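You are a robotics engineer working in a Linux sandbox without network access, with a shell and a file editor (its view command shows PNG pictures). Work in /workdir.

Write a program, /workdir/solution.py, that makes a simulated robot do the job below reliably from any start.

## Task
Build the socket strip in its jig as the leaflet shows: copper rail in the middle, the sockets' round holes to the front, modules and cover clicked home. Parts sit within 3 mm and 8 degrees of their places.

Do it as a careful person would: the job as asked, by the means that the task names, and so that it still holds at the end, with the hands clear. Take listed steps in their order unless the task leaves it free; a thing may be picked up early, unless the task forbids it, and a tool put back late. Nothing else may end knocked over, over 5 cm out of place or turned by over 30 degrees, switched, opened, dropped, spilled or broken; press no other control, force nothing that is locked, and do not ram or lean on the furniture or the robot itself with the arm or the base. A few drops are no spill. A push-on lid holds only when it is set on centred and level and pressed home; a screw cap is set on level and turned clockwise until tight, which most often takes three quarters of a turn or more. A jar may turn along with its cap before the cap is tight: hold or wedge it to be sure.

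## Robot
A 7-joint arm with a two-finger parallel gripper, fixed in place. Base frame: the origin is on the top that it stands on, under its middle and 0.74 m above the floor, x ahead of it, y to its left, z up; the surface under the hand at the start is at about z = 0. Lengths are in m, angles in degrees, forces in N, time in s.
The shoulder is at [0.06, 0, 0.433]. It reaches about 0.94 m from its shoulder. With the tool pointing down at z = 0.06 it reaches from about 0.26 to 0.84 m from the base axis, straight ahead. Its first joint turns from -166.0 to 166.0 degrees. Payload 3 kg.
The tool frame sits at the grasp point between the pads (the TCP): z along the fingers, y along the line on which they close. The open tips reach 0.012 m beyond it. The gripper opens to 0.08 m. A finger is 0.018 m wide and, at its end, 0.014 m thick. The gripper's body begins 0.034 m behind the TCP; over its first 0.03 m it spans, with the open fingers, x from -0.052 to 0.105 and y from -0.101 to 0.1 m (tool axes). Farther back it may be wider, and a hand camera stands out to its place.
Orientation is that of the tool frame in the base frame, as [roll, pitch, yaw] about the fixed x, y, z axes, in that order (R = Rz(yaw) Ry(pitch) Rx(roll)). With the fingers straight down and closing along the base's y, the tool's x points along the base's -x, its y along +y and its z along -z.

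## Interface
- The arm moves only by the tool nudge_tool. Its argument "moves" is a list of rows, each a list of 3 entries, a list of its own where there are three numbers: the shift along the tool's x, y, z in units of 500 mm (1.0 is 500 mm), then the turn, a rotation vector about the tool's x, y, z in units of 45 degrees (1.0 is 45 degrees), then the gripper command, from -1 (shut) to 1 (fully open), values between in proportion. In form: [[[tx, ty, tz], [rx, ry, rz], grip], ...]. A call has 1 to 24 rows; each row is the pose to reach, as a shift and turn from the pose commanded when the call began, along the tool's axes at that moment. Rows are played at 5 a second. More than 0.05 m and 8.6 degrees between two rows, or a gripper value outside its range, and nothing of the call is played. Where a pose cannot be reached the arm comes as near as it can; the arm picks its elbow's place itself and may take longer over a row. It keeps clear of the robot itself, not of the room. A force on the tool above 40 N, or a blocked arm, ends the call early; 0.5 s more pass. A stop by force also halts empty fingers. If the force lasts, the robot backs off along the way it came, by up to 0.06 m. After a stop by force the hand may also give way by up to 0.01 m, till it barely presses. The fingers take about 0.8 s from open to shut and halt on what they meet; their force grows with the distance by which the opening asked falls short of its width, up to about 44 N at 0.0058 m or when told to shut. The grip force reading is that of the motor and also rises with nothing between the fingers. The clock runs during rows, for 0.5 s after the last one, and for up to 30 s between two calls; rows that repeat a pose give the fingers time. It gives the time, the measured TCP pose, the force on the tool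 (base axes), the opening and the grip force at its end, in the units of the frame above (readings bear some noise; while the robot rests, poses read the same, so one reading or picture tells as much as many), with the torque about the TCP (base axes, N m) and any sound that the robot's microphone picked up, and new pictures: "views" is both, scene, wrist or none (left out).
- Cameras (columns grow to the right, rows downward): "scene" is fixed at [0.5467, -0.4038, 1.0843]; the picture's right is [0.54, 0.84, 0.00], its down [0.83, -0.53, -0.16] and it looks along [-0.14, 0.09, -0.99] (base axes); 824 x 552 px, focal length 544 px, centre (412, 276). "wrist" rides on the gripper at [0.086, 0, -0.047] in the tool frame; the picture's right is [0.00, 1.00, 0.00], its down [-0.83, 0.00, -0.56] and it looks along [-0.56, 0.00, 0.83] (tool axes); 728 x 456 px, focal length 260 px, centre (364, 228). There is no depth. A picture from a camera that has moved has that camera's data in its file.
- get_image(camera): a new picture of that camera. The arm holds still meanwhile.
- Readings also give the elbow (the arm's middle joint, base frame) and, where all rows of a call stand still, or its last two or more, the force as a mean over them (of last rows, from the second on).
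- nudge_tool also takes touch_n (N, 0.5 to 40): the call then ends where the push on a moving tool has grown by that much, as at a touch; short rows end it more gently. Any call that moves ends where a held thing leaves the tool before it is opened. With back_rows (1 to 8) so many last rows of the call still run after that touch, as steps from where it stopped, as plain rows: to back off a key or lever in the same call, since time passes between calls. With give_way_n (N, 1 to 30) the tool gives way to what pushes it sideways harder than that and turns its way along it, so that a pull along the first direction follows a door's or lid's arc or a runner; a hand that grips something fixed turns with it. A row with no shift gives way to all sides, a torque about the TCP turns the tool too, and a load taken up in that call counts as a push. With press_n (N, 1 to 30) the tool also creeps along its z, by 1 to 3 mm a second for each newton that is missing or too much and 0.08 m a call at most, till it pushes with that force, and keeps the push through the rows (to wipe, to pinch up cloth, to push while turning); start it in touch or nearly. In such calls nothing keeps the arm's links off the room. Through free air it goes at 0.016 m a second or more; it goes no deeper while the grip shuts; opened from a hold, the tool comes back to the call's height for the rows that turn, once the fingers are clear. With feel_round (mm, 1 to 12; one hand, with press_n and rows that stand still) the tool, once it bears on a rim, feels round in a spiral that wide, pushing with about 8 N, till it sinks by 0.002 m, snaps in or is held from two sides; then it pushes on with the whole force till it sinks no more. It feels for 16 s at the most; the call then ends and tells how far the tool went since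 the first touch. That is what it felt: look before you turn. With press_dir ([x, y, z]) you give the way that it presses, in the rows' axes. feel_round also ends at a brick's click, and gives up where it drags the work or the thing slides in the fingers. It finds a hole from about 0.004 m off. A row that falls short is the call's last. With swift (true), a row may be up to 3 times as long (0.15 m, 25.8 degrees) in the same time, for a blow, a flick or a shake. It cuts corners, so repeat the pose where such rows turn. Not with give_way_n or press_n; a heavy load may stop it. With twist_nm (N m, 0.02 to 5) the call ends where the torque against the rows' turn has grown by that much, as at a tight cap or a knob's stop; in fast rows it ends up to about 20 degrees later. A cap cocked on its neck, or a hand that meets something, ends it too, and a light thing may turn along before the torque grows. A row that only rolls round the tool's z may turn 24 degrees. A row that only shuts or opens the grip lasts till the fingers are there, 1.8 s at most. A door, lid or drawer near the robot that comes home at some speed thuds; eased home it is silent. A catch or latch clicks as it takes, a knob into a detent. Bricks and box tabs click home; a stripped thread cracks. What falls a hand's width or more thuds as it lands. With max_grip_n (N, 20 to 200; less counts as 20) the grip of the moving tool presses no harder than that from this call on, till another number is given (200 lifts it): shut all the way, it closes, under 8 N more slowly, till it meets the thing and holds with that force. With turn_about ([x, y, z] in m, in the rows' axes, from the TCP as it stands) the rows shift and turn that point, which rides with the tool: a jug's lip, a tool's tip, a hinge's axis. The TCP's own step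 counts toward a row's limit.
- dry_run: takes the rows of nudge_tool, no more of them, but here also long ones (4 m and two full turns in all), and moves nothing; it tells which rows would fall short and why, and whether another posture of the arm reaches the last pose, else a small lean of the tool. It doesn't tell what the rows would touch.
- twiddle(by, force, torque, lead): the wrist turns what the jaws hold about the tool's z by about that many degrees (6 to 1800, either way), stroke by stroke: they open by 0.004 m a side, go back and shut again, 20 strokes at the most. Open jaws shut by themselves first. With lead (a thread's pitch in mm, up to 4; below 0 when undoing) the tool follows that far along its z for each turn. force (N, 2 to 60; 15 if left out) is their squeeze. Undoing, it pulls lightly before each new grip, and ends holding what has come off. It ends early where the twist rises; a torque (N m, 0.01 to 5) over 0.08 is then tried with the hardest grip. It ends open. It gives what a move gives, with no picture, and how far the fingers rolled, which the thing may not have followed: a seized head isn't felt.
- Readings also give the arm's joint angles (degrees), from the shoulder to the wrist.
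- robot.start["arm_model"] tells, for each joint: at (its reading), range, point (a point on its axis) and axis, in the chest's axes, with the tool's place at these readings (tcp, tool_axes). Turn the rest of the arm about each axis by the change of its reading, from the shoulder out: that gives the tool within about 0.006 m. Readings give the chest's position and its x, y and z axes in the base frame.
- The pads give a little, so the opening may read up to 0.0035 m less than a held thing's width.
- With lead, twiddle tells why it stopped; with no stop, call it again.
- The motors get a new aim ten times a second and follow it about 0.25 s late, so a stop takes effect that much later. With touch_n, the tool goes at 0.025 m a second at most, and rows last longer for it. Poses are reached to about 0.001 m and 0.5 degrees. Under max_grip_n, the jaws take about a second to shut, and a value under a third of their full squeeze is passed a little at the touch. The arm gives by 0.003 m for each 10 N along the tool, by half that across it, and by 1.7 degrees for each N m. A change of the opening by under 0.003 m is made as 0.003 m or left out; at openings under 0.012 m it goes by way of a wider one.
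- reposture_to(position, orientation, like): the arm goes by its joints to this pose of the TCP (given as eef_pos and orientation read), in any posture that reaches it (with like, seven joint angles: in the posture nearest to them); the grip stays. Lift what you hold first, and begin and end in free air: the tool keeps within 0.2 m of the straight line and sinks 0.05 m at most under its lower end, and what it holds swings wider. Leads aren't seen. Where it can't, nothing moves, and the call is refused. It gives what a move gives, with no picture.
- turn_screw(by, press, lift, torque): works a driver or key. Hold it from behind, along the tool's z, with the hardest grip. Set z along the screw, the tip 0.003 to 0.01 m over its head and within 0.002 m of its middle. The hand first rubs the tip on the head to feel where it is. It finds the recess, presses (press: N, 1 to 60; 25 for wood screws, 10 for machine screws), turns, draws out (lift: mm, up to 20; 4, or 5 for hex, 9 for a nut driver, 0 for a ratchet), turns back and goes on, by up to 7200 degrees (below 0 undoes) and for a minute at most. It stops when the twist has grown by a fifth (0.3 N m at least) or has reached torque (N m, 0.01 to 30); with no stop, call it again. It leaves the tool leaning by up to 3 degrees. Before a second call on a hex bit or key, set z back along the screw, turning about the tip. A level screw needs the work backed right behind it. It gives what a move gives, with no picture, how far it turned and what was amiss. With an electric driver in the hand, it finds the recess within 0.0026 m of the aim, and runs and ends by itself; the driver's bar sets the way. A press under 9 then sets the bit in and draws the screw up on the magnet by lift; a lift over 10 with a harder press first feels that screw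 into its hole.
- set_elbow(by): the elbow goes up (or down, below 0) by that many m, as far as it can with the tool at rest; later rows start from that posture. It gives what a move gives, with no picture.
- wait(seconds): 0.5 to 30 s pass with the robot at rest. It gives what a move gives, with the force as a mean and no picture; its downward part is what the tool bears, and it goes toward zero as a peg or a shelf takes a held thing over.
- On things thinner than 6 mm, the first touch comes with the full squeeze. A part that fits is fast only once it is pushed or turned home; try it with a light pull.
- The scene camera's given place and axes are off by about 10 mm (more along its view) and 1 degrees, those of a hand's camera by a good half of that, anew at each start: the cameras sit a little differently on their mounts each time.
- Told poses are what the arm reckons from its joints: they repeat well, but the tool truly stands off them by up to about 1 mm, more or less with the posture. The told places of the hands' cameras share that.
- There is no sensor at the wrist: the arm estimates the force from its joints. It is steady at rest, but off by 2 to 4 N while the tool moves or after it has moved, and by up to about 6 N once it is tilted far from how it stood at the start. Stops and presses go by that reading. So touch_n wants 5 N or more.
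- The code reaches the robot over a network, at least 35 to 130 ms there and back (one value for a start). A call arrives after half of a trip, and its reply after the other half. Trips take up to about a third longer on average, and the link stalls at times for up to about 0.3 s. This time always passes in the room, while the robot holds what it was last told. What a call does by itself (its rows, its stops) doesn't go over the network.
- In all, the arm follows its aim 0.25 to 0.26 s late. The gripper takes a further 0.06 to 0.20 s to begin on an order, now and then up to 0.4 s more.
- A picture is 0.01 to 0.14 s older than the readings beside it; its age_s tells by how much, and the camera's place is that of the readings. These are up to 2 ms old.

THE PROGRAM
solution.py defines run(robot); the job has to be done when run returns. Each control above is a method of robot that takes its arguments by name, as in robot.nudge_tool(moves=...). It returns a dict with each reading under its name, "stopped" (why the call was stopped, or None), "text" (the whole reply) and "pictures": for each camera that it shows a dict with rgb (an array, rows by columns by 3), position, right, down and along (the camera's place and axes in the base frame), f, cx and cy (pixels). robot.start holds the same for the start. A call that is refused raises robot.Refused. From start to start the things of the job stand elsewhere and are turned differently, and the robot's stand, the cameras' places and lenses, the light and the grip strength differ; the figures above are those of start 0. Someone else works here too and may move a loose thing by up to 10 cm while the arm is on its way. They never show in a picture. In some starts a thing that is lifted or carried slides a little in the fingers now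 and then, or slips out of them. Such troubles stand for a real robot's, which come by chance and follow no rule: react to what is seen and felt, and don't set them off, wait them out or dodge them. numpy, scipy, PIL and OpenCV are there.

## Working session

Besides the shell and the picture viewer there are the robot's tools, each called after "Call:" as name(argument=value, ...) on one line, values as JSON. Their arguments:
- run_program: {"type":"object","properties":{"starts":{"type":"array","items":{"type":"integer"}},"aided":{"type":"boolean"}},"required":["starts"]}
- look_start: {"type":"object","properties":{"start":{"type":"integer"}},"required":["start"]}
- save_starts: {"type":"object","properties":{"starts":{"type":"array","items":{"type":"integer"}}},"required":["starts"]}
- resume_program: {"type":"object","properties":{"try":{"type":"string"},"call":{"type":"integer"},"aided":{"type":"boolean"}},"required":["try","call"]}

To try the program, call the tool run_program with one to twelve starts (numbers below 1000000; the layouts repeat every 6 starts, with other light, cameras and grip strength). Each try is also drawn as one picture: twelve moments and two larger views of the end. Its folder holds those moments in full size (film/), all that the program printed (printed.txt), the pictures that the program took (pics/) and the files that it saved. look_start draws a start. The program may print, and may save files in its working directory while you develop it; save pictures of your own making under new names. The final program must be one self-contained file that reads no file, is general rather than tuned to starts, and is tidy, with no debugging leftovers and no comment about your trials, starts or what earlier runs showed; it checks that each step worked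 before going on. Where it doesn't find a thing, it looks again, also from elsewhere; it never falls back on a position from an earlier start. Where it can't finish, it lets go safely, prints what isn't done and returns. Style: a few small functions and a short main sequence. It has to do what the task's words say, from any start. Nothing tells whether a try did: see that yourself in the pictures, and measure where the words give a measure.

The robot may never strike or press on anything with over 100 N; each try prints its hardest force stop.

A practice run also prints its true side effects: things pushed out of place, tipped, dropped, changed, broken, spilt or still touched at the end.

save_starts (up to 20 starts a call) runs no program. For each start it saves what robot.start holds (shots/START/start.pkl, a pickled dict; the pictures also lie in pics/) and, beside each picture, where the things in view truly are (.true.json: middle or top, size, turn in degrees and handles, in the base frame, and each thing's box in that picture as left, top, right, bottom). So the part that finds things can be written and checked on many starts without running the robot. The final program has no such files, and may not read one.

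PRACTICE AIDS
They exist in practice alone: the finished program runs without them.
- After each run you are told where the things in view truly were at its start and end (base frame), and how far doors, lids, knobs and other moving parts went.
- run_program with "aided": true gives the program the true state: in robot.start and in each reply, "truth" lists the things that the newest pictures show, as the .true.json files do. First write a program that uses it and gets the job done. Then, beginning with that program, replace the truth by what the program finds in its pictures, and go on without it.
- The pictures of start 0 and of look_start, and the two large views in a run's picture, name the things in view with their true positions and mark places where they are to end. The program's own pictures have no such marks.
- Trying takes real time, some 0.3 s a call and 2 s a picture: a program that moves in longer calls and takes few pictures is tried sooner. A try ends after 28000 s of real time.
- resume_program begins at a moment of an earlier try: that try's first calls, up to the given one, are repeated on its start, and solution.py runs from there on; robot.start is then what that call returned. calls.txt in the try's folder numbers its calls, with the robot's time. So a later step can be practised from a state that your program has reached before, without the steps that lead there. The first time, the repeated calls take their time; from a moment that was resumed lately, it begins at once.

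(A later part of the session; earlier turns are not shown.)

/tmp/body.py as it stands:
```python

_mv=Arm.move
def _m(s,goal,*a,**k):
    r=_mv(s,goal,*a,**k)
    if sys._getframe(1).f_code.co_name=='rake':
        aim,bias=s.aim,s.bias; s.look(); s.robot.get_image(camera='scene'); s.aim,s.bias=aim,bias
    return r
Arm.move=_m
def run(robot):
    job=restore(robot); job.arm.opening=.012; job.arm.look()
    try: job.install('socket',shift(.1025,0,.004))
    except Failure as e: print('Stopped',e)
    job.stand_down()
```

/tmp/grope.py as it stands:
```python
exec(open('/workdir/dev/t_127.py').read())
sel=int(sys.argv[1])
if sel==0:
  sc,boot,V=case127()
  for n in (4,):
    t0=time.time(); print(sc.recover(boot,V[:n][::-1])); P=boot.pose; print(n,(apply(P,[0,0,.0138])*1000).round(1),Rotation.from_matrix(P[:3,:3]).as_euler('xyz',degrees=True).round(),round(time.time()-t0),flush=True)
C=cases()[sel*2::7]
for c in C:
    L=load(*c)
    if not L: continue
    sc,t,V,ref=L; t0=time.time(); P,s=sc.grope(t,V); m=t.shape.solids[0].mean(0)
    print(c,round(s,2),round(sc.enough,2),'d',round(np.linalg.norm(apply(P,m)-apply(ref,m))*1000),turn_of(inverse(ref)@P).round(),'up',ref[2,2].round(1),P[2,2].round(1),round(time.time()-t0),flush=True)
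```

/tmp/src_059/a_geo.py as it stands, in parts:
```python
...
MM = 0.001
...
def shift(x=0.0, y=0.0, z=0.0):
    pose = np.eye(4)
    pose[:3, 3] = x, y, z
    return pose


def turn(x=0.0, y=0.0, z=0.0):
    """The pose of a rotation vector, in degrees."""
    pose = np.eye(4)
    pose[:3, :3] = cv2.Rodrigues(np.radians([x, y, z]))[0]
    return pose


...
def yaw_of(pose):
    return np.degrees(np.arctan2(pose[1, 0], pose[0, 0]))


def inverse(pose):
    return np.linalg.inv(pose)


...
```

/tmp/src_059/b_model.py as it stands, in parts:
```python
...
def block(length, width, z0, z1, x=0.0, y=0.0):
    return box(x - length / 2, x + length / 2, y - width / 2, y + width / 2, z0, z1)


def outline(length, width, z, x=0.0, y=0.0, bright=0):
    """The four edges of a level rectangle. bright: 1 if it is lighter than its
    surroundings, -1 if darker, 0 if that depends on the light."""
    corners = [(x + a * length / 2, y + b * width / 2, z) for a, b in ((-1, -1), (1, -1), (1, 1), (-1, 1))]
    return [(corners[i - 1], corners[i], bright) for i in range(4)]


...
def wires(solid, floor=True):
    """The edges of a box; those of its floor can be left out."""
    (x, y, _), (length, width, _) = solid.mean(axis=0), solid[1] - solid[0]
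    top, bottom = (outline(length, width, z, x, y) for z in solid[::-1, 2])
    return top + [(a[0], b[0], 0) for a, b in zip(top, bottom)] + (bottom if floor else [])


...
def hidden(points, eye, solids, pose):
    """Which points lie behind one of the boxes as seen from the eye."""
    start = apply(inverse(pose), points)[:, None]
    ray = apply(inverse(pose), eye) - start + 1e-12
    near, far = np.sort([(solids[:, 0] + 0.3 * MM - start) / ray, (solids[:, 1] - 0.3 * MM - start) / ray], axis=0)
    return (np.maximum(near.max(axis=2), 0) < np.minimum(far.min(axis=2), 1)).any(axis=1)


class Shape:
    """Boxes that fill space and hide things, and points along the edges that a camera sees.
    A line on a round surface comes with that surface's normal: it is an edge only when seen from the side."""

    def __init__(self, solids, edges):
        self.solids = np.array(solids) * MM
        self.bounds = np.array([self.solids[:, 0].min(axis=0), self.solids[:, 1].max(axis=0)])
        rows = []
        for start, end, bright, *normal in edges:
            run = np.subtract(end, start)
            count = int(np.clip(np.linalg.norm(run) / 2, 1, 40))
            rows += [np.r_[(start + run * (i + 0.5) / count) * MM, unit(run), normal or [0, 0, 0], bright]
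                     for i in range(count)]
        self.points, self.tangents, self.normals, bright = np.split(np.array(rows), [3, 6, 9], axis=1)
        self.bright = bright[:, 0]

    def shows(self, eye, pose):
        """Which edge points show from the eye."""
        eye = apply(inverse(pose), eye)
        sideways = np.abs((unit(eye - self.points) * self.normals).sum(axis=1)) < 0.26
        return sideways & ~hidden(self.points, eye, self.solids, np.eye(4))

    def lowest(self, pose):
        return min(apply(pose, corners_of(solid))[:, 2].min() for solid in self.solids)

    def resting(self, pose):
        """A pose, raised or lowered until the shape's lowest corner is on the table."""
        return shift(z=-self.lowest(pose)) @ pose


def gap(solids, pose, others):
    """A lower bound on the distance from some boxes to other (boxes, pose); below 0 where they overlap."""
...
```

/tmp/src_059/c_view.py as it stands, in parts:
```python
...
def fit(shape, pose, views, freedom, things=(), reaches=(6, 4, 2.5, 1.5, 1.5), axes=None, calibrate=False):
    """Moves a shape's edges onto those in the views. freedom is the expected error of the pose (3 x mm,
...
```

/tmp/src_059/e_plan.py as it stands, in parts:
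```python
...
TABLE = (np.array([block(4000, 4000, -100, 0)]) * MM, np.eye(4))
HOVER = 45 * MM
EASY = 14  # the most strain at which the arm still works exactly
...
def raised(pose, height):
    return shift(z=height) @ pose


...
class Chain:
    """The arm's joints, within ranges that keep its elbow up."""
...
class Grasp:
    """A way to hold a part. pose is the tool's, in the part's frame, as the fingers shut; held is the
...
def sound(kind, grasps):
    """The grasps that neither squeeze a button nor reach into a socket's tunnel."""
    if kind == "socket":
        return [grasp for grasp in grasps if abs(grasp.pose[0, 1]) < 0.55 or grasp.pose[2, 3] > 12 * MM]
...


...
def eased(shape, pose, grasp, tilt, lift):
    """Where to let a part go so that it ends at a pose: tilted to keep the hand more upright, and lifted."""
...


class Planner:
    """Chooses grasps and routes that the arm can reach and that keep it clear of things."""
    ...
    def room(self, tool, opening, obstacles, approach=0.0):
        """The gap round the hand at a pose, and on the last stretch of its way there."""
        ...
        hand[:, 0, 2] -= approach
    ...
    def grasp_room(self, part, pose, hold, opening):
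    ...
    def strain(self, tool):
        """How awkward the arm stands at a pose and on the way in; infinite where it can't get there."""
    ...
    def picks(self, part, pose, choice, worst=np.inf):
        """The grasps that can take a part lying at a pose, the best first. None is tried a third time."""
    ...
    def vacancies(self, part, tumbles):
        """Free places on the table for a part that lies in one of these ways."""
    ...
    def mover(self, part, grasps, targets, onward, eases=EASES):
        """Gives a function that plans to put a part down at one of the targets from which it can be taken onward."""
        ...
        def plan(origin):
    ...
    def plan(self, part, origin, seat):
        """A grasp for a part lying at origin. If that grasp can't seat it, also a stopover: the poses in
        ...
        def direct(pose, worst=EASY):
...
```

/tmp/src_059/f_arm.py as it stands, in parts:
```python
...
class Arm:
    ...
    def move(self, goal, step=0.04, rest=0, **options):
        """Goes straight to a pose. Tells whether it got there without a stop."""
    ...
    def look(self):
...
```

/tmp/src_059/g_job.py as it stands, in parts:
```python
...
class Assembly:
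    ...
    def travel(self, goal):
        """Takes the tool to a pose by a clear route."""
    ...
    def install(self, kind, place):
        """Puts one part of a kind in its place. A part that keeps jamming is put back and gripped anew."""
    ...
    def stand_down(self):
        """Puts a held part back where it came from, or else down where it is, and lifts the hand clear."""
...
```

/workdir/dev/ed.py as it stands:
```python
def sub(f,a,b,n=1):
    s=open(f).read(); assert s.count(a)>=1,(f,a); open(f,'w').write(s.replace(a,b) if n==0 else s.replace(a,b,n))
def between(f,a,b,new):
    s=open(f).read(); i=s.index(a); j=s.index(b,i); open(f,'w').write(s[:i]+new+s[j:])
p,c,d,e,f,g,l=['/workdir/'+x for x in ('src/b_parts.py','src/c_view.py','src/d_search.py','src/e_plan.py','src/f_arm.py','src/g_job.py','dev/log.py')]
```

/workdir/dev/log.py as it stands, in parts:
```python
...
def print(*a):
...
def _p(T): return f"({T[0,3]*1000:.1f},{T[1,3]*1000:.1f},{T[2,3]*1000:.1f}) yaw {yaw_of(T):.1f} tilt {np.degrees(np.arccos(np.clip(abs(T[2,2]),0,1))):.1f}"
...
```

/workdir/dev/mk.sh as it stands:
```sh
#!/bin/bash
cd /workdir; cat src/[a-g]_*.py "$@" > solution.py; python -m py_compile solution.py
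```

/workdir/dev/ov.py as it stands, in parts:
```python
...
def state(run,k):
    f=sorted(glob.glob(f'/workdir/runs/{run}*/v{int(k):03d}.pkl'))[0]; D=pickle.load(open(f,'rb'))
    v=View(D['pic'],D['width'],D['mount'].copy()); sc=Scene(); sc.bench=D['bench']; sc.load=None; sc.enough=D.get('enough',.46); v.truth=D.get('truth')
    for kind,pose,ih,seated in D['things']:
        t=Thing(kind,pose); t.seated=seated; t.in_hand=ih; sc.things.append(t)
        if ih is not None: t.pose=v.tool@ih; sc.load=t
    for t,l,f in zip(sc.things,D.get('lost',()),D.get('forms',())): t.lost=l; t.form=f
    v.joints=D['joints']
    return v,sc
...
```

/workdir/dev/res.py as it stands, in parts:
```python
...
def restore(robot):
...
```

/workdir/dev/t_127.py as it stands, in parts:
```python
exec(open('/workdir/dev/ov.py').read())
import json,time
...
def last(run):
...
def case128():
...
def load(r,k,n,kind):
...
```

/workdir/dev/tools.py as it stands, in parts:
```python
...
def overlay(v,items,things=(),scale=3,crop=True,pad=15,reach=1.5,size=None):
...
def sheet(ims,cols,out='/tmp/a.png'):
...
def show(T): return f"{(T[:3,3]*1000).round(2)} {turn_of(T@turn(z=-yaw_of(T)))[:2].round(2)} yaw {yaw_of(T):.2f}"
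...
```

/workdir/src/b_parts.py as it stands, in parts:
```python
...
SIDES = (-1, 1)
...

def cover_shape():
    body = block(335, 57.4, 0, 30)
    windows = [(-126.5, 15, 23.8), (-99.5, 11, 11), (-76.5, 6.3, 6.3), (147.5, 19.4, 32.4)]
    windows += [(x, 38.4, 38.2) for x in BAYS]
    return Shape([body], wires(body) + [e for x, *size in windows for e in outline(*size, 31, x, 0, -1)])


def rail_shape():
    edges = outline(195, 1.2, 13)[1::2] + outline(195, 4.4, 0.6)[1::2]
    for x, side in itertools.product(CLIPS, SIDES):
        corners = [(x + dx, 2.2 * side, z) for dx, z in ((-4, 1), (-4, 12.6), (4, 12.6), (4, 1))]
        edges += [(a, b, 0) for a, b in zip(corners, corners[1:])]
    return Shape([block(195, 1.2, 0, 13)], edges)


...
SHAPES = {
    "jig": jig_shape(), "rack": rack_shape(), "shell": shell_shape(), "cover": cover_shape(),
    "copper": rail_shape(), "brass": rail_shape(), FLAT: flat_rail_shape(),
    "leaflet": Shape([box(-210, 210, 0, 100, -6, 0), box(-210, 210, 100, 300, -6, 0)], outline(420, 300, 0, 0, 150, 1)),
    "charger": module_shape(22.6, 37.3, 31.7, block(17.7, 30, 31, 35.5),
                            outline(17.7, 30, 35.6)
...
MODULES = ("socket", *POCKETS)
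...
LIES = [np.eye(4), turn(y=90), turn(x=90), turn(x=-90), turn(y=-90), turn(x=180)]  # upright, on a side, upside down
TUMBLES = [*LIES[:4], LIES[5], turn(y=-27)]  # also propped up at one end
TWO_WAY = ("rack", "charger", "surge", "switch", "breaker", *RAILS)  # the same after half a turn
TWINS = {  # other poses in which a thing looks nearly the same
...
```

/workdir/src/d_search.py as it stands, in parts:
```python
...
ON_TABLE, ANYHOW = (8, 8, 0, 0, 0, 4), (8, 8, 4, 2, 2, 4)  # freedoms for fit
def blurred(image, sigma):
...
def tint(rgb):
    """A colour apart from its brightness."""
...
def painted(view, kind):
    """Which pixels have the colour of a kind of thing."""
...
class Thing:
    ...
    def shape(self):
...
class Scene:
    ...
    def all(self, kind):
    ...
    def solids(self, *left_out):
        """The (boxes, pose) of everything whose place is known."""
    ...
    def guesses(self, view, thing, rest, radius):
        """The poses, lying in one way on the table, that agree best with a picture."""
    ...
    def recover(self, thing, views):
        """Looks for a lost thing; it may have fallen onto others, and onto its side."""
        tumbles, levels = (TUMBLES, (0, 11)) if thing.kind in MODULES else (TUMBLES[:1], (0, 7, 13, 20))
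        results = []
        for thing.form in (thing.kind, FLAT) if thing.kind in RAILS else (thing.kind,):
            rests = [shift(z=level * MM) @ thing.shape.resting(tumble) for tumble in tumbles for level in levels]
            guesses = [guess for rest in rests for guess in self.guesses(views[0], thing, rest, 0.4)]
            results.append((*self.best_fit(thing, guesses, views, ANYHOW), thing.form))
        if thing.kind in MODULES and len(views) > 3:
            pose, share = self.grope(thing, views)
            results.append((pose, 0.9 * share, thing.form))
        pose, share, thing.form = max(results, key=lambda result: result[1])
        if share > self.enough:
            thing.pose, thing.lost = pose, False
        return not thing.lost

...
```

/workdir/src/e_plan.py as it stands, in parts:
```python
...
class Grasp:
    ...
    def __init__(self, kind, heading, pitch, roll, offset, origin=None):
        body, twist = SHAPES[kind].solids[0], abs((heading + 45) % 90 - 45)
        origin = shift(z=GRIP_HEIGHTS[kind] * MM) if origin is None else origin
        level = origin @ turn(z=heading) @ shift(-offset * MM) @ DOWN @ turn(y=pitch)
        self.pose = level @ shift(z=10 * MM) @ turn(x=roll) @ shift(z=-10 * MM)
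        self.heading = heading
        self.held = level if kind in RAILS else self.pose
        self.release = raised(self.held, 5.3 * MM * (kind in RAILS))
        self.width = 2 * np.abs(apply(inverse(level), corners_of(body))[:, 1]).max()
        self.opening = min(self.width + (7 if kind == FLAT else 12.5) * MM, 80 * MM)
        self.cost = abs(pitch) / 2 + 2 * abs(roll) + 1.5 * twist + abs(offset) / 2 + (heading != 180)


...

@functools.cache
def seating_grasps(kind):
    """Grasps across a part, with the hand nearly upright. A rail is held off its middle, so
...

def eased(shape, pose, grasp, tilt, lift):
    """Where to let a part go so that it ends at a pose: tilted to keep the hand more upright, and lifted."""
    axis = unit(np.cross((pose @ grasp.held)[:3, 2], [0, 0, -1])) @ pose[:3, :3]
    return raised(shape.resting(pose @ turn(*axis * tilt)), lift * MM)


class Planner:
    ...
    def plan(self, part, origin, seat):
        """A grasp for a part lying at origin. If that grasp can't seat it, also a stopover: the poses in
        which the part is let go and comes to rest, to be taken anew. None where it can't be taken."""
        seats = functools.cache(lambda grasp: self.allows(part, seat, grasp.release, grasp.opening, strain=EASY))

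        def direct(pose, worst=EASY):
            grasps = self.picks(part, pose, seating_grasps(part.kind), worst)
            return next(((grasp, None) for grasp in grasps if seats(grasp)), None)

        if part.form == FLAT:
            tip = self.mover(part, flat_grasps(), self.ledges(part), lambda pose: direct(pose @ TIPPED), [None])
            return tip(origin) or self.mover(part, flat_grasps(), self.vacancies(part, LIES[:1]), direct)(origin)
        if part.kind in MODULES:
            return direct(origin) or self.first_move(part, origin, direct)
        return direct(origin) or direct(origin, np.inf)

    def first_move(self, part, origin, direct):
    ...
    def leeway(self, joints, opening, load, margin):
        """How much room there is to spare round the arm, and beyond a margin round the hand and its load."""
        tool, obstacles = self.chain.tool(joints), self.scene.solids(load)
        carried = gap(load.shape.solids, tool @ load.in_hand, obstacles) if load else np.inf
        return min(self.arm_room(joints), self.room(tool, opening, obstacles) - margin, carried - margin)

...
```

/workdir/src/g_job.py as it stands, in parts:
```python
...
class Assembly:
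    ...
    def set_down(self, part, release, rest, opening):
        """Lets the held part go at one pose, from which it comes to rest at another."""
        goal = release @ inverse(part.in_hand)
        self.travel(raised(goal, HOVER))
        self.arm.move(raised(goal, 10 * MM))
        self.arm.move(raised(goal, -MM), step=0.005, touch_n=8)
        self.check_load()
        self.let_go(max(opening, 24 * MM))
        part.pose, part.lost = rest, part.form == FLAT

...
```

View /tmp/m.png

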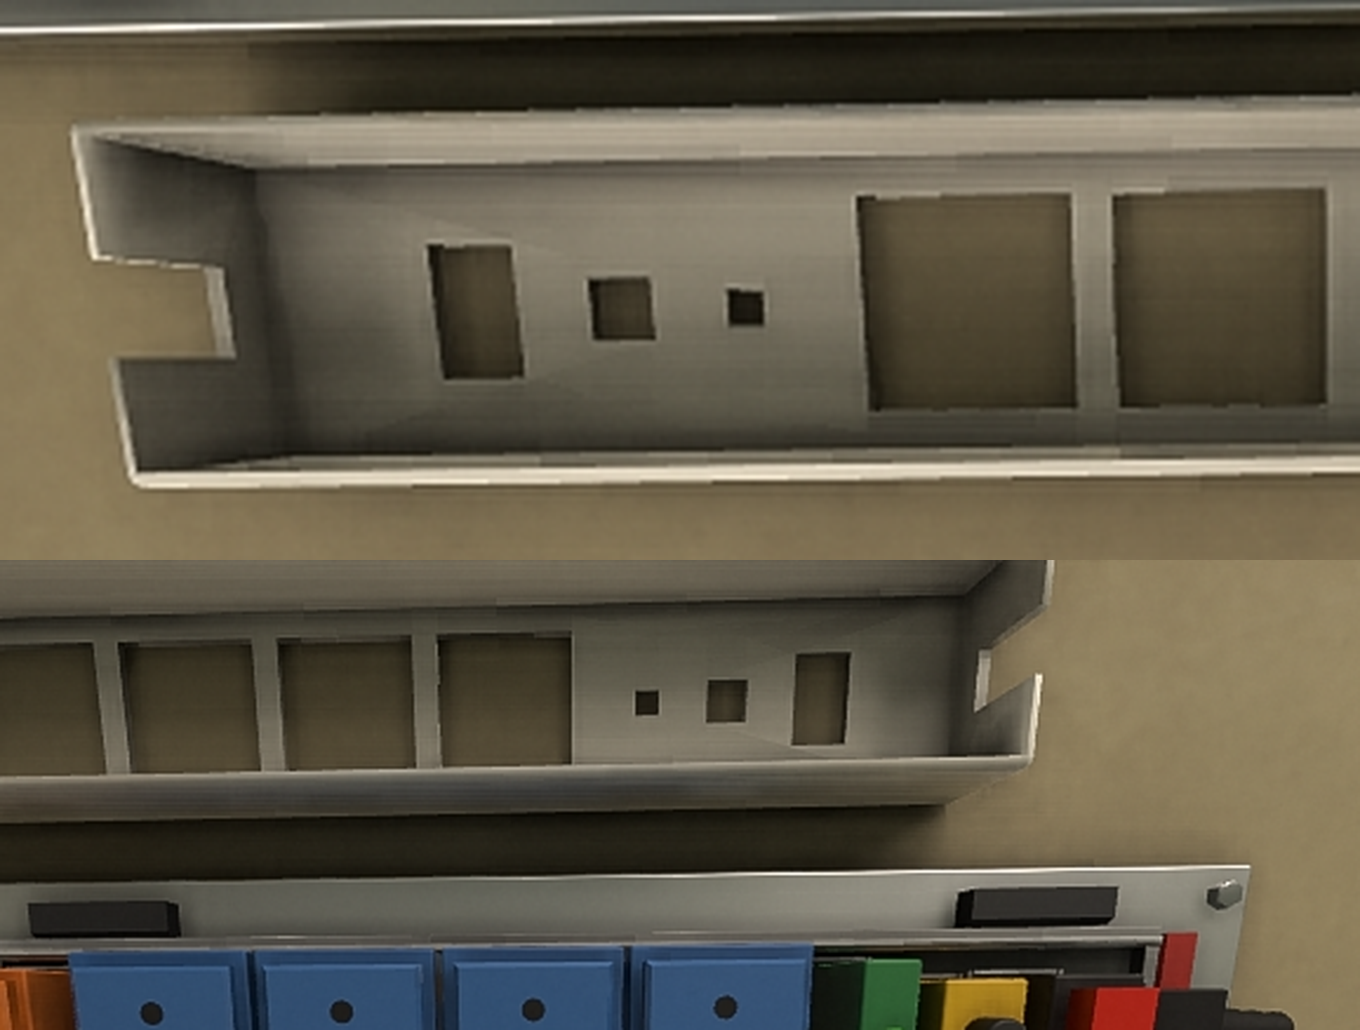

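```bash
cd /workdir && cat /tmp/g0.txt /tmp/g1.txt; python - <<'E'
exec(open('dev/ed.py').read())
b='/workdir/src/b_model.py'
sub(b,'''    A line on a round surface comes with that surface's normal: it is an edge only when seen from the side."""

    def __init__(self, solids, edges):
        self.solids = np.array(solids) * MM
''','''    A line on a round surface comes with that surface's normal: it is an edge only when seen from the side.
    The edges of a hollow shape are hidden only by its walls."""

    def __init__(self, solids, edges, walls=None):
        self.solids, self.walls = np.array(solids) * MM, np.array(walls or solids) * MM
''')
sub(b,'hidden(self.points, eye, self.solids, np.eye(4))','hidden(self.points, eye, self.walls, np.eye(4))')
sub(p,'''    return Shape([body], wires(body) + [e for x, *size in windows for e in outline(*size, 31, x, 0, -1)])''',
'''    edges = [edge for x, *size in windows for z in (28, 31) for edge in outline(*size, z, x, 0, -1)]
    walls = [wall for side in SIDES for wall in (block(335, 2, 0, 30, 0, 27.7 * side), block(2, 57.4, 0, 30, 166.5 * side))]
    return Shape([body], wires(body) + edges, [*walls, block(335, 57.4, 28, 30)])''')
sub(p,'''TWO_WAY =''','''ROLLS = [turn(x=roll) for roll in (0, 20, -20, 40, -40, 90, -90, 180)]  # how the cover may come to lie
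TWO_WAY =''')
sub(d,'''        tumbles, levels = (TUMBLES, (0, 11)) if thing.kind in MODULES else (TUMBLES[:1], (0, 7, 13, 20))
''','''        tumbles = TUMBLES if thing.kind in MODULES else ROLLS if thing.kind == "cover" else LIES[:1]
        levels = (0, 11) if thing.kind in MODULES else (0, 12, 28) if thing.kind == "cover" else (0, 7, 13, 20)
''')
between(e,'''@functools.cache
def fetching_grasps''','def eased(','''def crown(kind, lie):
    """The level frame on top of a part's body that lies in one of the LIES, and the body's height."""
    body = SHAPES[kind].solids[0]
    height = np.abs(LIES[lie][2, :3]) @ np.ptp(body, axis=0)
    return shift(*body.mean(axis=0)) @ inverse(LIES[lie]) @ shift(z=height / 2), height


@functools.cache
def fetching_grasps(kind, lie):
    """Grasps that are good enough to bring a module or the cover out of a tight place as it lies."""
    top, height = crown(kind, lie)
    depths = np.unique(np.minimum(3 * MM, height - np.array([13, 16, 19]) * MM))[::-1]
    origins = [top @ shift(z=-depth) for depth in depths] if lie else [None]
    offsets = (0, np.ptp(SHAPES[kind].solids[0], axis=0).min() / MM / 3)
    ways = range(0, 360, 15), (0, -10, 15, 25, 35, 45, 55), (0, 10, -10, 20, -20), offsets
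    if kind == "cover":
        ways = (0, 180), (0, 15), [0], (0, 30, -30, 60, -60)
    return sound(kind, [Grasp(kind, *way) for way in itertools.product(*ways, origins)])


def swivel_path(grasp, place):
    """The tool's poses that lay the upturned cover, held by one end, down at a place the right way up.
    Its far end trails on the table, which swivels it between the pads. Also gives the cover's poses."""
    ahead, shares = turn(z=grasp.heading), np.linspace(0, 1, 9)
    poses = np.array([place @ ahead @ shift((197.5 - 30 * share) * MM) @ turn(y=65 - 63.5 * share)
                      @ shift(-167.5 * MM) @ ahead for share in shares])
    return poses @ grasp.held @ np.array([turn(y=115 * share) for share in shares]), poses


''')
sub(e,'''        return direct(origin) or direct(origin, np.inf)
''','''        if part.kind == "cover" and origin[2, 2] < 0.7:
            return self.right_cover(part, origin, direct)
        return direct(origin) or direct(origin, np.inf)

    def right_cover(self, cover, origin, direct):
        """The next move of a cover that has fallen over: tip it off its side, turn it end over end,
        or first carry it to where there is room for that."""
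        places, others = self.vacancies(cover, LIES[:1]), self.scene.solids(cover)
        lie = max((2, 3, 5), key=lambda lie: LIES[lie][2, :3] @ origin[2, :3])
        if lie != 5:
            return self.mover(cover, fetching_grasps("cover", lie), places, direct, [(44, 3)])(origin)

        @functools.cache
        def landing(grasp):
            for place in places:
                path, poses = swivel_path(grasp, place)
                if (all(self.room(tool, 60 * MM, others) > 2 * MM for tool in path)
                        and all(gap(cover.shape.solids, pose, others) > 8 * MM for pose in poses)
                        and all(self.strain(tool) < EASY for tool in path[::2]) and direct(place)):
                    return grasp, (path @ inverse(grasp.held), place)
            return None

        def flip(pose):
            return next(filter(None, map(landing, self.picks(cover, pose, ends))), None)

        ends = [Grasp("cover", heading, 45, 0, 146, crown("cover", 5)[0] @ shift(z=-11 * MM)) for heading in (0, 180)]
        carry = self.mover(cover, fetching_grasps("cover", 5), self.vacancies(cover, LIES[5:]), flip)
        return flip(origin) or carry(origin)
''')
sub(e,'''        carried = gap(load.shape.solids, tool @ load.in_hand, obstacles) if load''','''        carried = gap(load.shape.solids, tool @ load.in_hand, [TABLE, *obstacles]) if load''')
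sub(g,'''        """Lets the held part go at one pose, from which it comes to rest at another."""
        goal = release @ inverse(part.in_hand)
        self.travel(raised(goal, HOVER))
        self.arm.move(raised(goal, 10 * MM))
        self.arm.move(raised(goal, -MM), step=0.005, touch_n=8)
''','''        """Lets the held part go at one pose, or at the end of a path, from where it comes to rest at another."""
        path = np.reshape(release, (-1, 4, 4)) @ inverse(part.in_hand)
        self.travel(raised(path[0], HOVER))
        for pose in [*path[:-1], raised(path[-1], 10 * MM)]:
            self.arm.move(pose, step=0.03)
        self.arm.move(raised(path[-1], -MM), step=0.005, touch_n=8)
''')
E
cat >> dev/t_127.py <<'E'
def planner(run,sc):
    d=glob.glob(f'/workdir/runs/{run}*')[0]; return Planner(Chain(pickle.load(open(d+'/start.pkl','rb'))),sc)
E
python - <<'E'
exec(open('/workdir/dev/t_127.py').read())
sc,cover,V=case128(); t0=time.time()
views=V[:3][::-1]
print(sc.recover(cover,views),show(cover.pose),cover.pose[2,2],fit(cover.shape,cover.pose,views,ANYHOW,sc.solids(cover))[1],sc.enough,time.time()-t0)
sheet([overlay(v,[(cover.shape,cover.pose)],sc.solids(cover),size=(700,330)) for v in V[:4]],2)
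pickle.dump(cover.pose,open('/tmp/c128.pkl','wb'))
pl=planner('061_start128',sc); t0=time.time()
r=pl.plan(cover,cover.pose,sc.all('shell')[0].pose@shift(z=.008)); print(time.time()-t0, r and (show(r[0].pose),np.shape(r[1][0]),show(r[1][1])))
E
```

```text
True
4 [ 208.7 -638.8   24.9] [ 11. -42.  67.] 73
('035_start1', 44, 3, 'socket') 0.7 0.49 d 0 [ 0. -0. -0.] up 1.0 1.0 47
('035_start3', 72, 3, 'socket') 0.62 0.48 d 1 [0. 2. 0.] up 1.0 1.0 46
('037_start0', 27, 3, 'socket') 0.62 0.44 d 0 [  -0. -178.    1.] up -1.0 1.0 47
('037_start4', 59, 3, 'surge') 0.56 0.42 d 0 [ 0. -0. -0.] up 1.0 1.0 22
('038_start17', 27, 3, 'socket') [0.29 0.41 0.7 ] 0.48 d 0 [ -0. 179.   0.] 40
('035_start2', 37, 3, 'socket') 0.64 0.47 d 0 [0. 2. 0.] up 1.0 1.0 63
('035_start3', 88, 3, 'socket') 0.64 0.48 d 0 [-0.  1.  0.] up 1.0 1.0 48
('037_start1', 31, 3, 'socket') 0.69 0.48 d 0 [  0. 180.  -1.] up -1.0 1.0 53
('037_start4', 74, 3, 'breaker') 0.65 0.42 d 0 [-0.  0. -1.] up -0.0 -0.0 23
('038_start12', 68, 3, 'breaker') 0.74 0.44 d 0 [ 0.  0. -0.] up 1.0 1.0 24
('038_start13', 84, 3, 'boot') 0.46 0.46 d 232 [-90. -12.  -1.] up -1.0 0.0 35
False [ 400. -250.    0.] [0. 0.] yaw 0.00 1.0 0.4664618088235596 0.494642472372307 70.9043984413147
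Traceback (most recent call last):
  File "<stdin>", line 8, in <module>
TypeError: 'NoneType' object is not subscriptable
```

View /tmp/a.png

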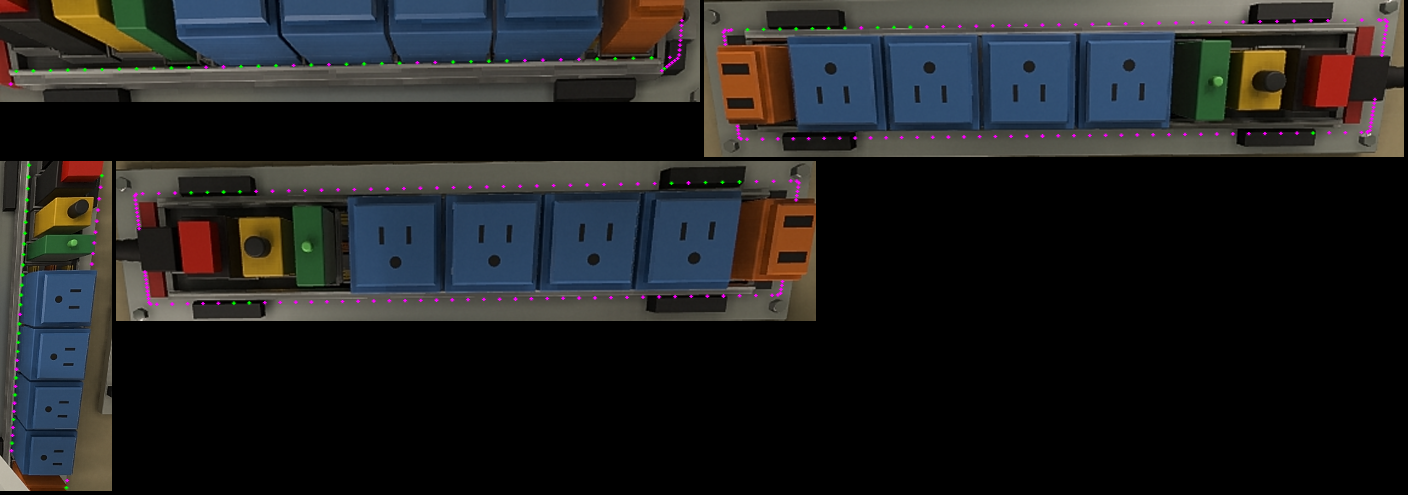

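```bash
cd /workdir && python - <<'E'
exec(open('/workdir/dev/t_127.py').read())
sc,cover,V=case128(); t0=time.time()
views=V[:3][::-1]
for yaw in (0,180):
    P,s=fit(cover.shape,shift(.453,-.345,.031)@turn(z=yaw)@turn(x=180),views,ANYHOW,sc.solids(cover)); print(show(P),s)
P,s=fit(cover.shape,shift(.453,-.345,.031)@turn(x=180),views,ANYHOW,sc.solids(cover))
ims=[overlay(v,[(cover.shape,P)],sc.solids(cover),size=(700,250)) for v in V[:2]]
for v in V[:3]:
    bare=np.linalg.norm(tint(blurred(v.rgb,1))-sc.bench,axis=2)<.08
    m=np.dstack([bare,painted(v,'cover'),bare*0]).astype(np.uint8)*255; ims.append(cv2.resize(m,None,fx=.6,fy=.6))
    G=sc.guesses(v,cover,cover.shape.resting(turn(x=180)),.4); print([show(g) for g in G])
sheet(ims,2)
E
```

```text
[ 455.17 -345.51   30.06] [-176.18   -0.33] yaw 0.12 0.2775857871455366
[ 457.03 -345.72   29.9 ] [-177.01    0.38] yaw 179.89 0.2013809698479795
['[ 453.26 -341.51   30.  ] [180.   0.] yaw 0.00', '[ 475.39 -341.81   30.  ] [-180.   -0.] yaw -180.00', '[ 408.78 -340.9    30.  ] [180.   0.] yaw 0.00', '[ 519.43 -342.41   30.  ] [-180.   -0.] yaw -180.00']
['[ 455.28 -348.3    30.  ] [180.   0.] yaw 0.00', '[ 406.7  -347.37   30.  ] [180.   0.] yaw 0.00', '[ 476.19 -348.7    30.  ] [-180.   -0.] yaw -180.00', '[ 518.15 -349.5    30.  ] [-180.   -0.] yaw -180.00']
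['[ 451.32 -347.62   30.  ] [180.   0.] yaw 0.00', '[ 410.72 -347.57   30.  ] [180.   0.] yaw 0.00', '[ 426.72 -339.81   30.  ] [-180.   -0.] yaw -180.00', '[ 476.87 -347.65   30.  ] [-180.   -0.] yaw -180.00']
```

View /tmp/a.png

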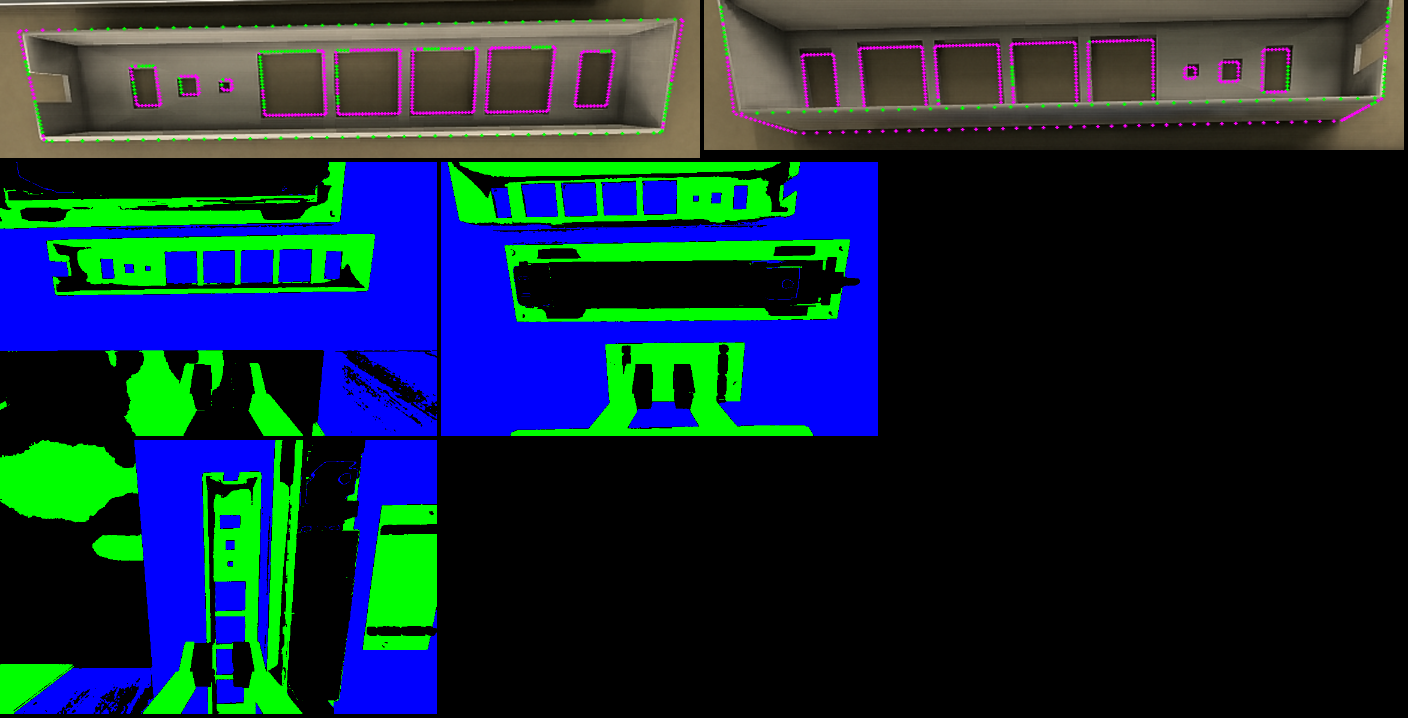

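```bash
cd /workdir && python - <<'E'
exec(open('dev/ed.py').read())
between(p,'''    edges = [edge for x, *size in windows for z in''','''def rail_shape''','''    edges = [edge for x, *size in windows for edge in outline(*size, 31, x, 0, -1) + outline(*size, 29, x, 0, 1)]
    walls = [block(335, 2, 0, 30, 0, 27.7 * side) for side in SIDES] + [block(2, 57.4, 0, 30, 166.5 * side) for side in SIDES]
    return Shape([body], wires(body) + edges, [*walls, block(335, 57.4, 29.1, 30)])


''')
E
python - <<'E'
exec(open('/workdir/dev/t_127.py').read())
sc,cover,V=case128(); t0=time.time()
views=V[:5][::-1]
src=open('/workdir/src/b_parts.py').read(); src=src[src.index('def cover_shape'):src.index('def rail_shape')]
for z in (28,28.5,29,29.5,30):
    exec(src.replace('size, 29,',f'size, {z},').replace('29.1, 30',f'{z+.1}, {z+1}')); S=cover_shape()
    P,s=fit(S,shift(.453,-.345,.031)@turn(x=180),views,ANYHOW,sc.solids(cover)); print(z,show(P),s)
P,s=fit(cover.shape,shift(.453,-.345,.031)@turn(x=180),views,ANYHOW,sc.solids(cover))
ims=[overlay(v,[(cover.shape,P)],sc.solids(cover),size=(700,250)) for v in V[:2]]
sheet(ims,2)
cover.pose=P; cover.lost=False; pickle.dump(cover.pose,open('/tmp/c128.pkl','wb'))
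pl=planner('061_start128',sc); t0=time.time()
r=pl.plan(cover,cover.pose,sc.all('shell')[0].pose@shift(z=.008)); print(time.time()-t0, r and (show(r[0].pose),np.shape(r[1][0]),show(r[1][1])))
E
```

```text
28 [ 453.21 -345.31   30.95] [-179.59   -0.37] yaw 0.12 0.7449678386474226
28.5 [ 453.22 -345.29   31.47] [-179.65   -0.37] yaw 0.12 0.7335688051526909
29 [ 453.22 -345.23   32.02] [-179.74   -0.38] yaw 0.12 0.7241429936742985
29.5 [ 453.21 -345.13   32.54] [-179.92   -0.37] yaw 0.12 0.7109308223297472
30 [ 453.21 -345.01   33.05] [179.88   0.37] yaw 0.12 0.7003233375281883
1.047731876373291 None
```

View /tmp/a.png

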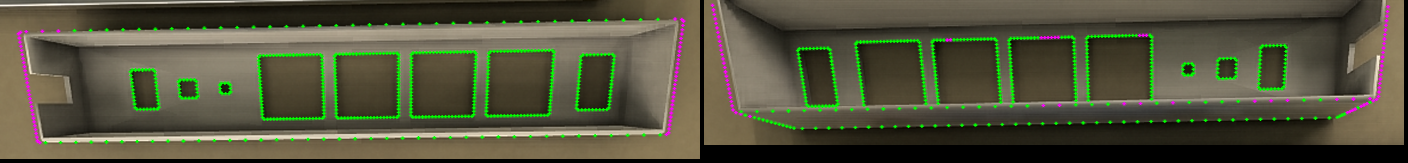

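```bash
cd /workdir && python - <<'E'
exec(open('dev/ed.py').read())
between(p,'''    edges = [edge for x, *size in windows for edge in''','''def rail_shape''','''    edges = [edge for x, *size in windows for edge in outline(*size, 31, x, 0, -1) + outline(*size, 28, x, 0, 1)]
    walls = [wall for a in SIDES for wall in (block(335, 2, 0, 30, 0, 27.7 * a), block(2, 57.4, 0, 30, 166.5 * a))]
    return Shape([body], wires(body) + edges, [*walls, block(335, 57.4, 28, 30)])


''')
E
python - <<'E'
exec(open('/workdir/dev/t_127.py').read())
sc,cover,V=case128(); cover.pose=shift(.4532,-.3453,.031)@turn(x=180); cover.lost=False
pl=planner('061_start128',sc); others=sc.solids(cover)
ends=[Grasp("cover",h,45,0,146,crown("cover",5)[0]@shift(z=-11*MM)) for h in (0,180)]
for g in ends: print('end',show(cover.pose@g.pose),round(pl.grasp_room(cover,cover.pose,g.pose,g.opening)*1000,1),pl.strain(cover.pose@g.pose),g.opening)
for g in fetching_grasps('cover',5)[:4]: print('top',show(cover.pose@g.pose),round(pl.grasp_room(cover,cover.pose,g.pose,g.opening)*1000,1),pl.strain(cover.pose@g.pose))
print([show(x) for x in sc.vacant])
for place in pl.vacancies(cover,LIES[:1]):
  for g in ends:
    path,poses=swivel_path(g,place)
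    print(show(place),g.heading,[round(pl.room(t,.06,others)*1000) for t in path[[0,-1]]],round(min(gap(cover.shape.solids,x,others) for x in poses)*1000),[round(float(pl.strain(t)),0) for t in path[::2]])
print([ (t[:3,3]*1000).round().tolist()+t[:3,2].round(2).tolist() for t in path[::2]])
E
```

```text
end [ 307.2 -345.3   20. ] [166.3   0. ] yaw 0.00 -13.2 inf 0.0699
end [ 599.2 -345.3   20. ] [-166.3    0. ] yaw 180.00 -1.3 inf 0.06990000000000005
top [ 453.2 -345.3   28. ] [180.   0.] yaw 0.00 6.2 21.35042300092576
top [ 423.2 -345.3   28. ] [180.   0.] yaw 0.00 6.2 21.708369257362094
top [ 483.2 -345.3   28. ] [180.   0.] yaw 0.00 6.2 20.990255938945204
top [ 393.2 -345.3   28. ] [180.   0.] yaw 0.00 6.2 21.451052051021485
[]Traceback (most recent call last):
  File "<stdin>", line 12, in <module>
NameError: name 'path' is not defined
```

```bash
cd /workdir && python - <<'E'
exec(open('dev/ed.py').read())
between(e,'''def swivel_path''','def eased(','''@functools.cache
def end_grasps():
    """Grasps for an end of the upturned cover, with the fingers slanting towards its middle."""
    return [Grasp("cover", heading, pitch * side, 0, 146 * side, crown("cover", 5)[0] @ shift(z=-11 * MM))
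            for heading, side, pitch in itertools.product((0, 180), SIDES, (45, 32, 20))]


def swivel_path(grasp, place):
    """The tool's poses that lay the upturned cover, held by one end, down at a place the right way up.
    Its far end trails on the table, which swivels it between the pads. Also gives the cover's poses."""
    ahead, shares = turn(z=180 * (grasp.held[0, 3] > 0)), np.linspace(0, 1, 9)
    poses = np.array([place @ ahead @ shift((197.5 - 30 * share) * MM) @ turn(y=65 - 63.5 * share)
                      @ shift(-167.5 * MM) @ ahead for share in shares])
    swivel = np.sign(grasp.pitch) * 160 - grasp.pitch
    return poses @ grasp.held @ np.array([turn(y=swivel * share) for share in shares]), poses


''')
sub(e,'''        self.heading = heading
''','''        self.heading, self.pitch = heading, pitch
''')
sub(e,'''self.picks(cover, pose, ends))), None)

        ends = [Grasp("cover", heading, 45, 0, 146, crown("cover", 5)[0] @ shift(z=-11 * MM)) for heading in (0, 180)]
''','''self.picks(cover, pose, end_grasps(), EASY))), None)

''')
sub('/workdir/dev/ov.py',"sc.bench=D['bench'];","sc.bench=D['bench']; sc.vacant=D.get('vacant',[]);")
E
cat > dev/t_flip.py <<'E'
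exec(open('/workdir/dev/t_127.py').read())
for s in range(115+3*int(sys.argv[1]),118+3*int(sys.argv[1])):
    run=f'059_start{s}'; v,sc=last(run); cover=sc.all('cover')[0]; cover.seated=False; J=sc.all('shell')[0].pose; pl=planner(run,sc)
    _,s0=state(run,14); home=s0.all('cover')[0].pose
    for name,rel in (('back',shift(.05,-.095,.023)@turn(x=180)),('back2',shift(.1,-.078,.023)@turn(z=2)@turn(x=180)),('side',shift(.05,-.07,.0207)@turn(x=90)),('lean',shift(.03,-.03,.022)@turn(x=38))):
        cover.pose=J@rel; out=[]; t0=time.time()
        for i in range(3):
            r=pl.plan(cover,cover.pose,J@shift(z=.008))
            if not r: out.append('NONE'); break
            if r[1] is None: out.append('direct'); break
            cover.pose=r[1][1]; out.append(f"{'flip' if np.ndim(r[1][0])==3 else 'move'} h{r[0].heading} p{r[0].pitch} to {(cover.pose[:2,3]*1000).round()} {yaw_of(cover.pose):.0f}")
        print(s%6,name,out,round(time.time()-t0),flush=True)
E
pkill -f grope.py; export OMP_NUM_THREADS=1; (timeout 400 python dev/t_flip.py 0 > /tmp/f0.txt 2>&1 &); timeout 400 python dev/t_flip.py 1; sleep 5; cat /tmp/f0.txt; tail -n 9 /tmp/g0.txt /tmp/g1.txt | tr -d '\0' | cut -c1-120
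```

```text
4 back ['move h180 p0 to [ 381. -315.] -7', 'flip h0 p-20 to [ 262. -300.] -7', 'direct'] 5
4 back2 ['flip h0 p-20 to [ 262. -300.] -7', 'direct'] 1
4 side ['move h180 p0 to [ 262. -300.] 173', 'direct'] 3
4 lean ['direct'] 0
5 back ['move h180 p0 to [ 238. -372.] 8', 'flip h180 p-20 to [ 119. -388.] 8', 'direct'] 2
5 back2 ['NONE'] 1
5 side ['move h180 p0 to [ 238. -372.] -172', 'direct'] 1
5 lean ['direct'] 0
0 back ['move h180 p0 to [ 163. -333.] -3', 'flip h180 p-20 to [ 283. -338.] 177', 'direct'] 9
0 back2 ['flip h0 p-20 to [ 283. -338.] -3', 'direct'] 2
0 side ['move h180 p0 to [ 283. -338.] 177', 'direct'] 2
0 lean ['direct'] 0
==> /tmp/g0.txt <==
('035_start1', 44, 3, 'socket') 0.7 0.49 d 0 [ 0. -0. -0.] up 1.0 1.0 47
('035_start3', 72, 3, 'socket') 0.62 0.48 d 1 [0. 2. 0.] up 1.0 1.0 46
('037_start0', 27, 3, 'socket') 0.62 0.44 d 0 [  -0. -178.    1.] up -1.0 1.0 47
('037_start4', 59, 3, 'surge') 0.56 0.42 d 0 [ 0. -0. -0.] up 1.0 1.0 22
('038_start12', 53, 3, 'surge') 0.71 0.44 d 0 [-0.  0. -0.] up 1.0 1.0 29
('038_start13', 66, 3, 'switch') 0.6 0.46 d 0 [ 0. -0. -0.] up -0.0 -0.0 51
('038_start14', 51, 7, 'charger') 0.64 0.45 d 0 [0. 2. 3.] up 0.2 0.3 63
('038_start15', 49, 3, 'charger') 0.76 0.49 d 0 [-0. -0.  0.] up -1.0 -1.0 29
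('038_start17', 27, 3, 'socket') [0.29 0.41 0.7 ] 0.48 d 0 [ -0. 179.   0.] 40

==> /tmp/g1.txt <==
('037_start1', 31, 3, 'socket') 0.69 0.48 d 0 [  0. 180.  -1.] up -1.0 1.0 53
('037_start4', 74, 3, 'breaker') 0.65 0.42 d 0 [-0.  0. -1.] up -0.0 -0.0 23
('038_start12', 68, 3, 'breaker') 0.74 0.44 d 0 [ 0.  0. -0.] up 1.0 1.0 24
('038_start13', 84, 3, 'boot') 0.46 0.46 d 232 [-90. -12.  -1.] up -1.0 0.0 35
('038_start14', 68, 3, 'switch') 0.61 0.45 d 0 [-0.  0. -0.] up 0.0 0.0 48
('038_start15', 62, 3, 'surge') 0.7 0.49 d 0 [ 0. -0.  0.] up 0.0 0.0 33
('038_start16', 62, 3, 'surge') 0.65 0.42 d 0 [-0. -0. -0.] up 0.0 0.0 21
('038_start17', 56, 3, 'charger') 0.65 0.48 d 0 [-180.    1.    1.] up -1.0 1.0 34
('040_start58', 56, 3, 'boot') 0.72 0.49 d 0 [-0.  0. -0.] up 1.0 1.0 34
```

```bash
cd /workdir && cat /tmp/f0.txt; cat > /tmp/body6.py <<'E'

def run(robot):
    job=restore(robot); job.arm.opening=job.arm.width; job.arm.look()
    cover=job.scene.all('cover')[0]; cover.seated=False; cover.lost=True; cover.in_hand=None; job.load=None; cover.pose=shift(.4,-.25)
    try: job.install('cover',shift(z=.008))
    except Failure as e: print('Stopped',e)
    job.stand_down()
E
ls runs/061_start128/v*.pkl | tail -1; python dev/res.py 061_start128 $(ls runs/061_start128/v*.pkl | tail -1 | sed 's/.*v0*\([0-9]*\).pkl/\1/') /tmp/body6.py
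```

```text
1 back ['NONE'] 33
1 back2 ['NONE'] 0
1 side ['move h180 p0 to [ 299. -632.] -89', 'direct'] 1
1 lean ['direct'] 1
2 back ['move h180 p0 to [ 167. -364.] 2', 'flip h180 p-20 to [ 107. -366.] 2', 'direct'] 2
2 back2 ['flip h180 p20 to [  47. -368.] -88', 'direct'] 1
2 side ['move h180 p0 to [ 167. -364.] -178', 'direct'] 0
2 lean ['direct'] 0
3 back ['move h180 p0 to [ 230. -328.] 3', 'flip h0 p45 to [ 170. -331.] 3', 'direct'] 3
3 back2 ['flip h0 p-20 to [ 170. -331.] 3', 'direct'] 2
runs/061_start128/v062.pkl
try 061_start128 call 428
```

Call:
resume_program(try="060_start128", call=377, aided=true)

```text
start 128: the program crashed; ended at 625 s after 20 calls; force stops 0; side effects: none; picture: runs/062_start128/film.png
truly, at the start (base frame, m): bottom shell middle [0.176, -0.364, 0.007], turned 2.0 degrees; brass rail middle [0.4, -0.13, 0.013], turned 0.0 degrees; copper rail middle [0.4, -0.1, 0.013], turned 0.0 degrees; brass rail middle [0.4, -0.16, 0.013], turned 0.0 degrees; cord boot middle [0.754, -0.121, 0.014], turned -6.0 degrees; socket module middle [0.13, -0.247, 0.018], turned -6.0 degrees; socket module middle [0.04, -0.205, 0.018], turned 8.0 degrees; socket module middle [0.256, -0.1, 0.018], turned 31.0 degrees; socket module middle [0.145, -0.152, 0.018], turned -6.0 degrees; switch module middle [0.684, -0.141, 0.019], turned 24.0 degrees; breaker module middle [0.759, -0.294, 0.02], turned 18.0 degrees; charger module middle [0.543, -0.143, 0.018], turned -8.0 degrees; surge module middle [0.658, -0.206, 0.018], turned -10.0 degrees; strip cover middle [0.609, -0.356, 0.016], turned 0.0 degrees; leaflet middle [0.421, 0.053, 0.133], turned 1.0 degrees
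truly, at the end (base frame, m): bottom shell middle [0.409, -0.25, 0.015], turned 0.0 degrees; brass rail middle [0.434, -0.265, 0.019], turned 0.0 degrees; cord boot middle [0.234, -0.25, 0.026], turned 0.0 degrees; socket module middle [0.365, -0.25, 0.03], turned 0.0 degrees; socket module middle [0.457, -0.25, 0.03], turned 0.0 degrees; socket module middle [0.411, -0.25, 0.03], turned 0.0 degrees; socket module middle [0.503, -0.25, 0.03], turned 0.0 degrees; switch module middle [0.274, -0.25, 0.031], turned 0.0 degrees; breaker module middle [0.301, -0.25, 0.032], turned 0.0 degrees; charger module middle [0.548, -0.25, 0.03], turned 0.0 degrees; surge module middle [0.324, -0.25, 0.03], turned 0.0 degrees; strip cover middle [0.167, -0.364, 0.016], turned 2.0 degrees
Traceback (most recent call last):
  File "solution.py", line 1706, in run
    try: job.install('cover',shift(z=.008))
         ~~~~~~~~~~~^^^^^^^^^^^^^^^^^^^^^^^
  File "solution.py", line 1604, in <lambda>
    old=getattr(cls,name); setattr(cls,name,lambda s,*a,**k:f(old,s,*a,**k))
                                                            ~^^^^^^^^^^^^^^
  File "solution.py", line 1675, in _
    def _(old,s,kind,place): print('==',kind,f'real {time.time()-_T0:.0f}s'); return old(s,kind,place)
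                                                                                     ~~~^^^^^^^^^^^^^^
  File "solution.py", line 1542, in install
    part, grasp, stopover = self.choose(kind, self.base.pose @ place)
                            ~~~~~~~~~~~^^^^^^^^^^^^^^^^^^^^^^^^^^^^^^
  File "solution.py", line 1604, in <lambda>
    old=getattr(cls,name); setattr(cls,name,lambda s,*a,**k:f(old,s,*a,**k))
                                                            ~^^^^^^^^^^^^^^
  File "solution.py", line 1664, in _
    t0=time.time(); r=old(s,*a); print('  plan',r[0].kind,_p(r[0].pose),r[1] and r[1].way,'via '+_p(r[2][0]) if r[2] is not None else '',s.planner.margin*1000,f'{time.time()-t0:.0f}s'); return r
                                                                                                 ~~^^^^^^^^^
  File "solution.py", line 1601, in _p
    def _p(T): return f"({T[0,3]*1000:.1f},{T[1,3]*1000:.1f},{T[2,3]*1000:.1f}) yaw {yaw_of(T):.1f} tilt {np.degrees(np.arccos(np.clip(abs(T[2,2]),0,1))):.1f}"
                         ^^^^^^^^^^^^^^^^^
TypeError: unsupported format string passed to numpy.ndarray.__format__
```

```bash
cd /workdir && python - <<'E'
exec(open('dev/ed.py').read())
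sub(l,"'via '+_p(r[2][0])","'via '+_p(np.reshape(r[2][0],(-1,4,4))[-1])")
E
python dev/res.py 061_start128 62 /tmp/body6.py
```

```text
try 061_start128 call 428
```

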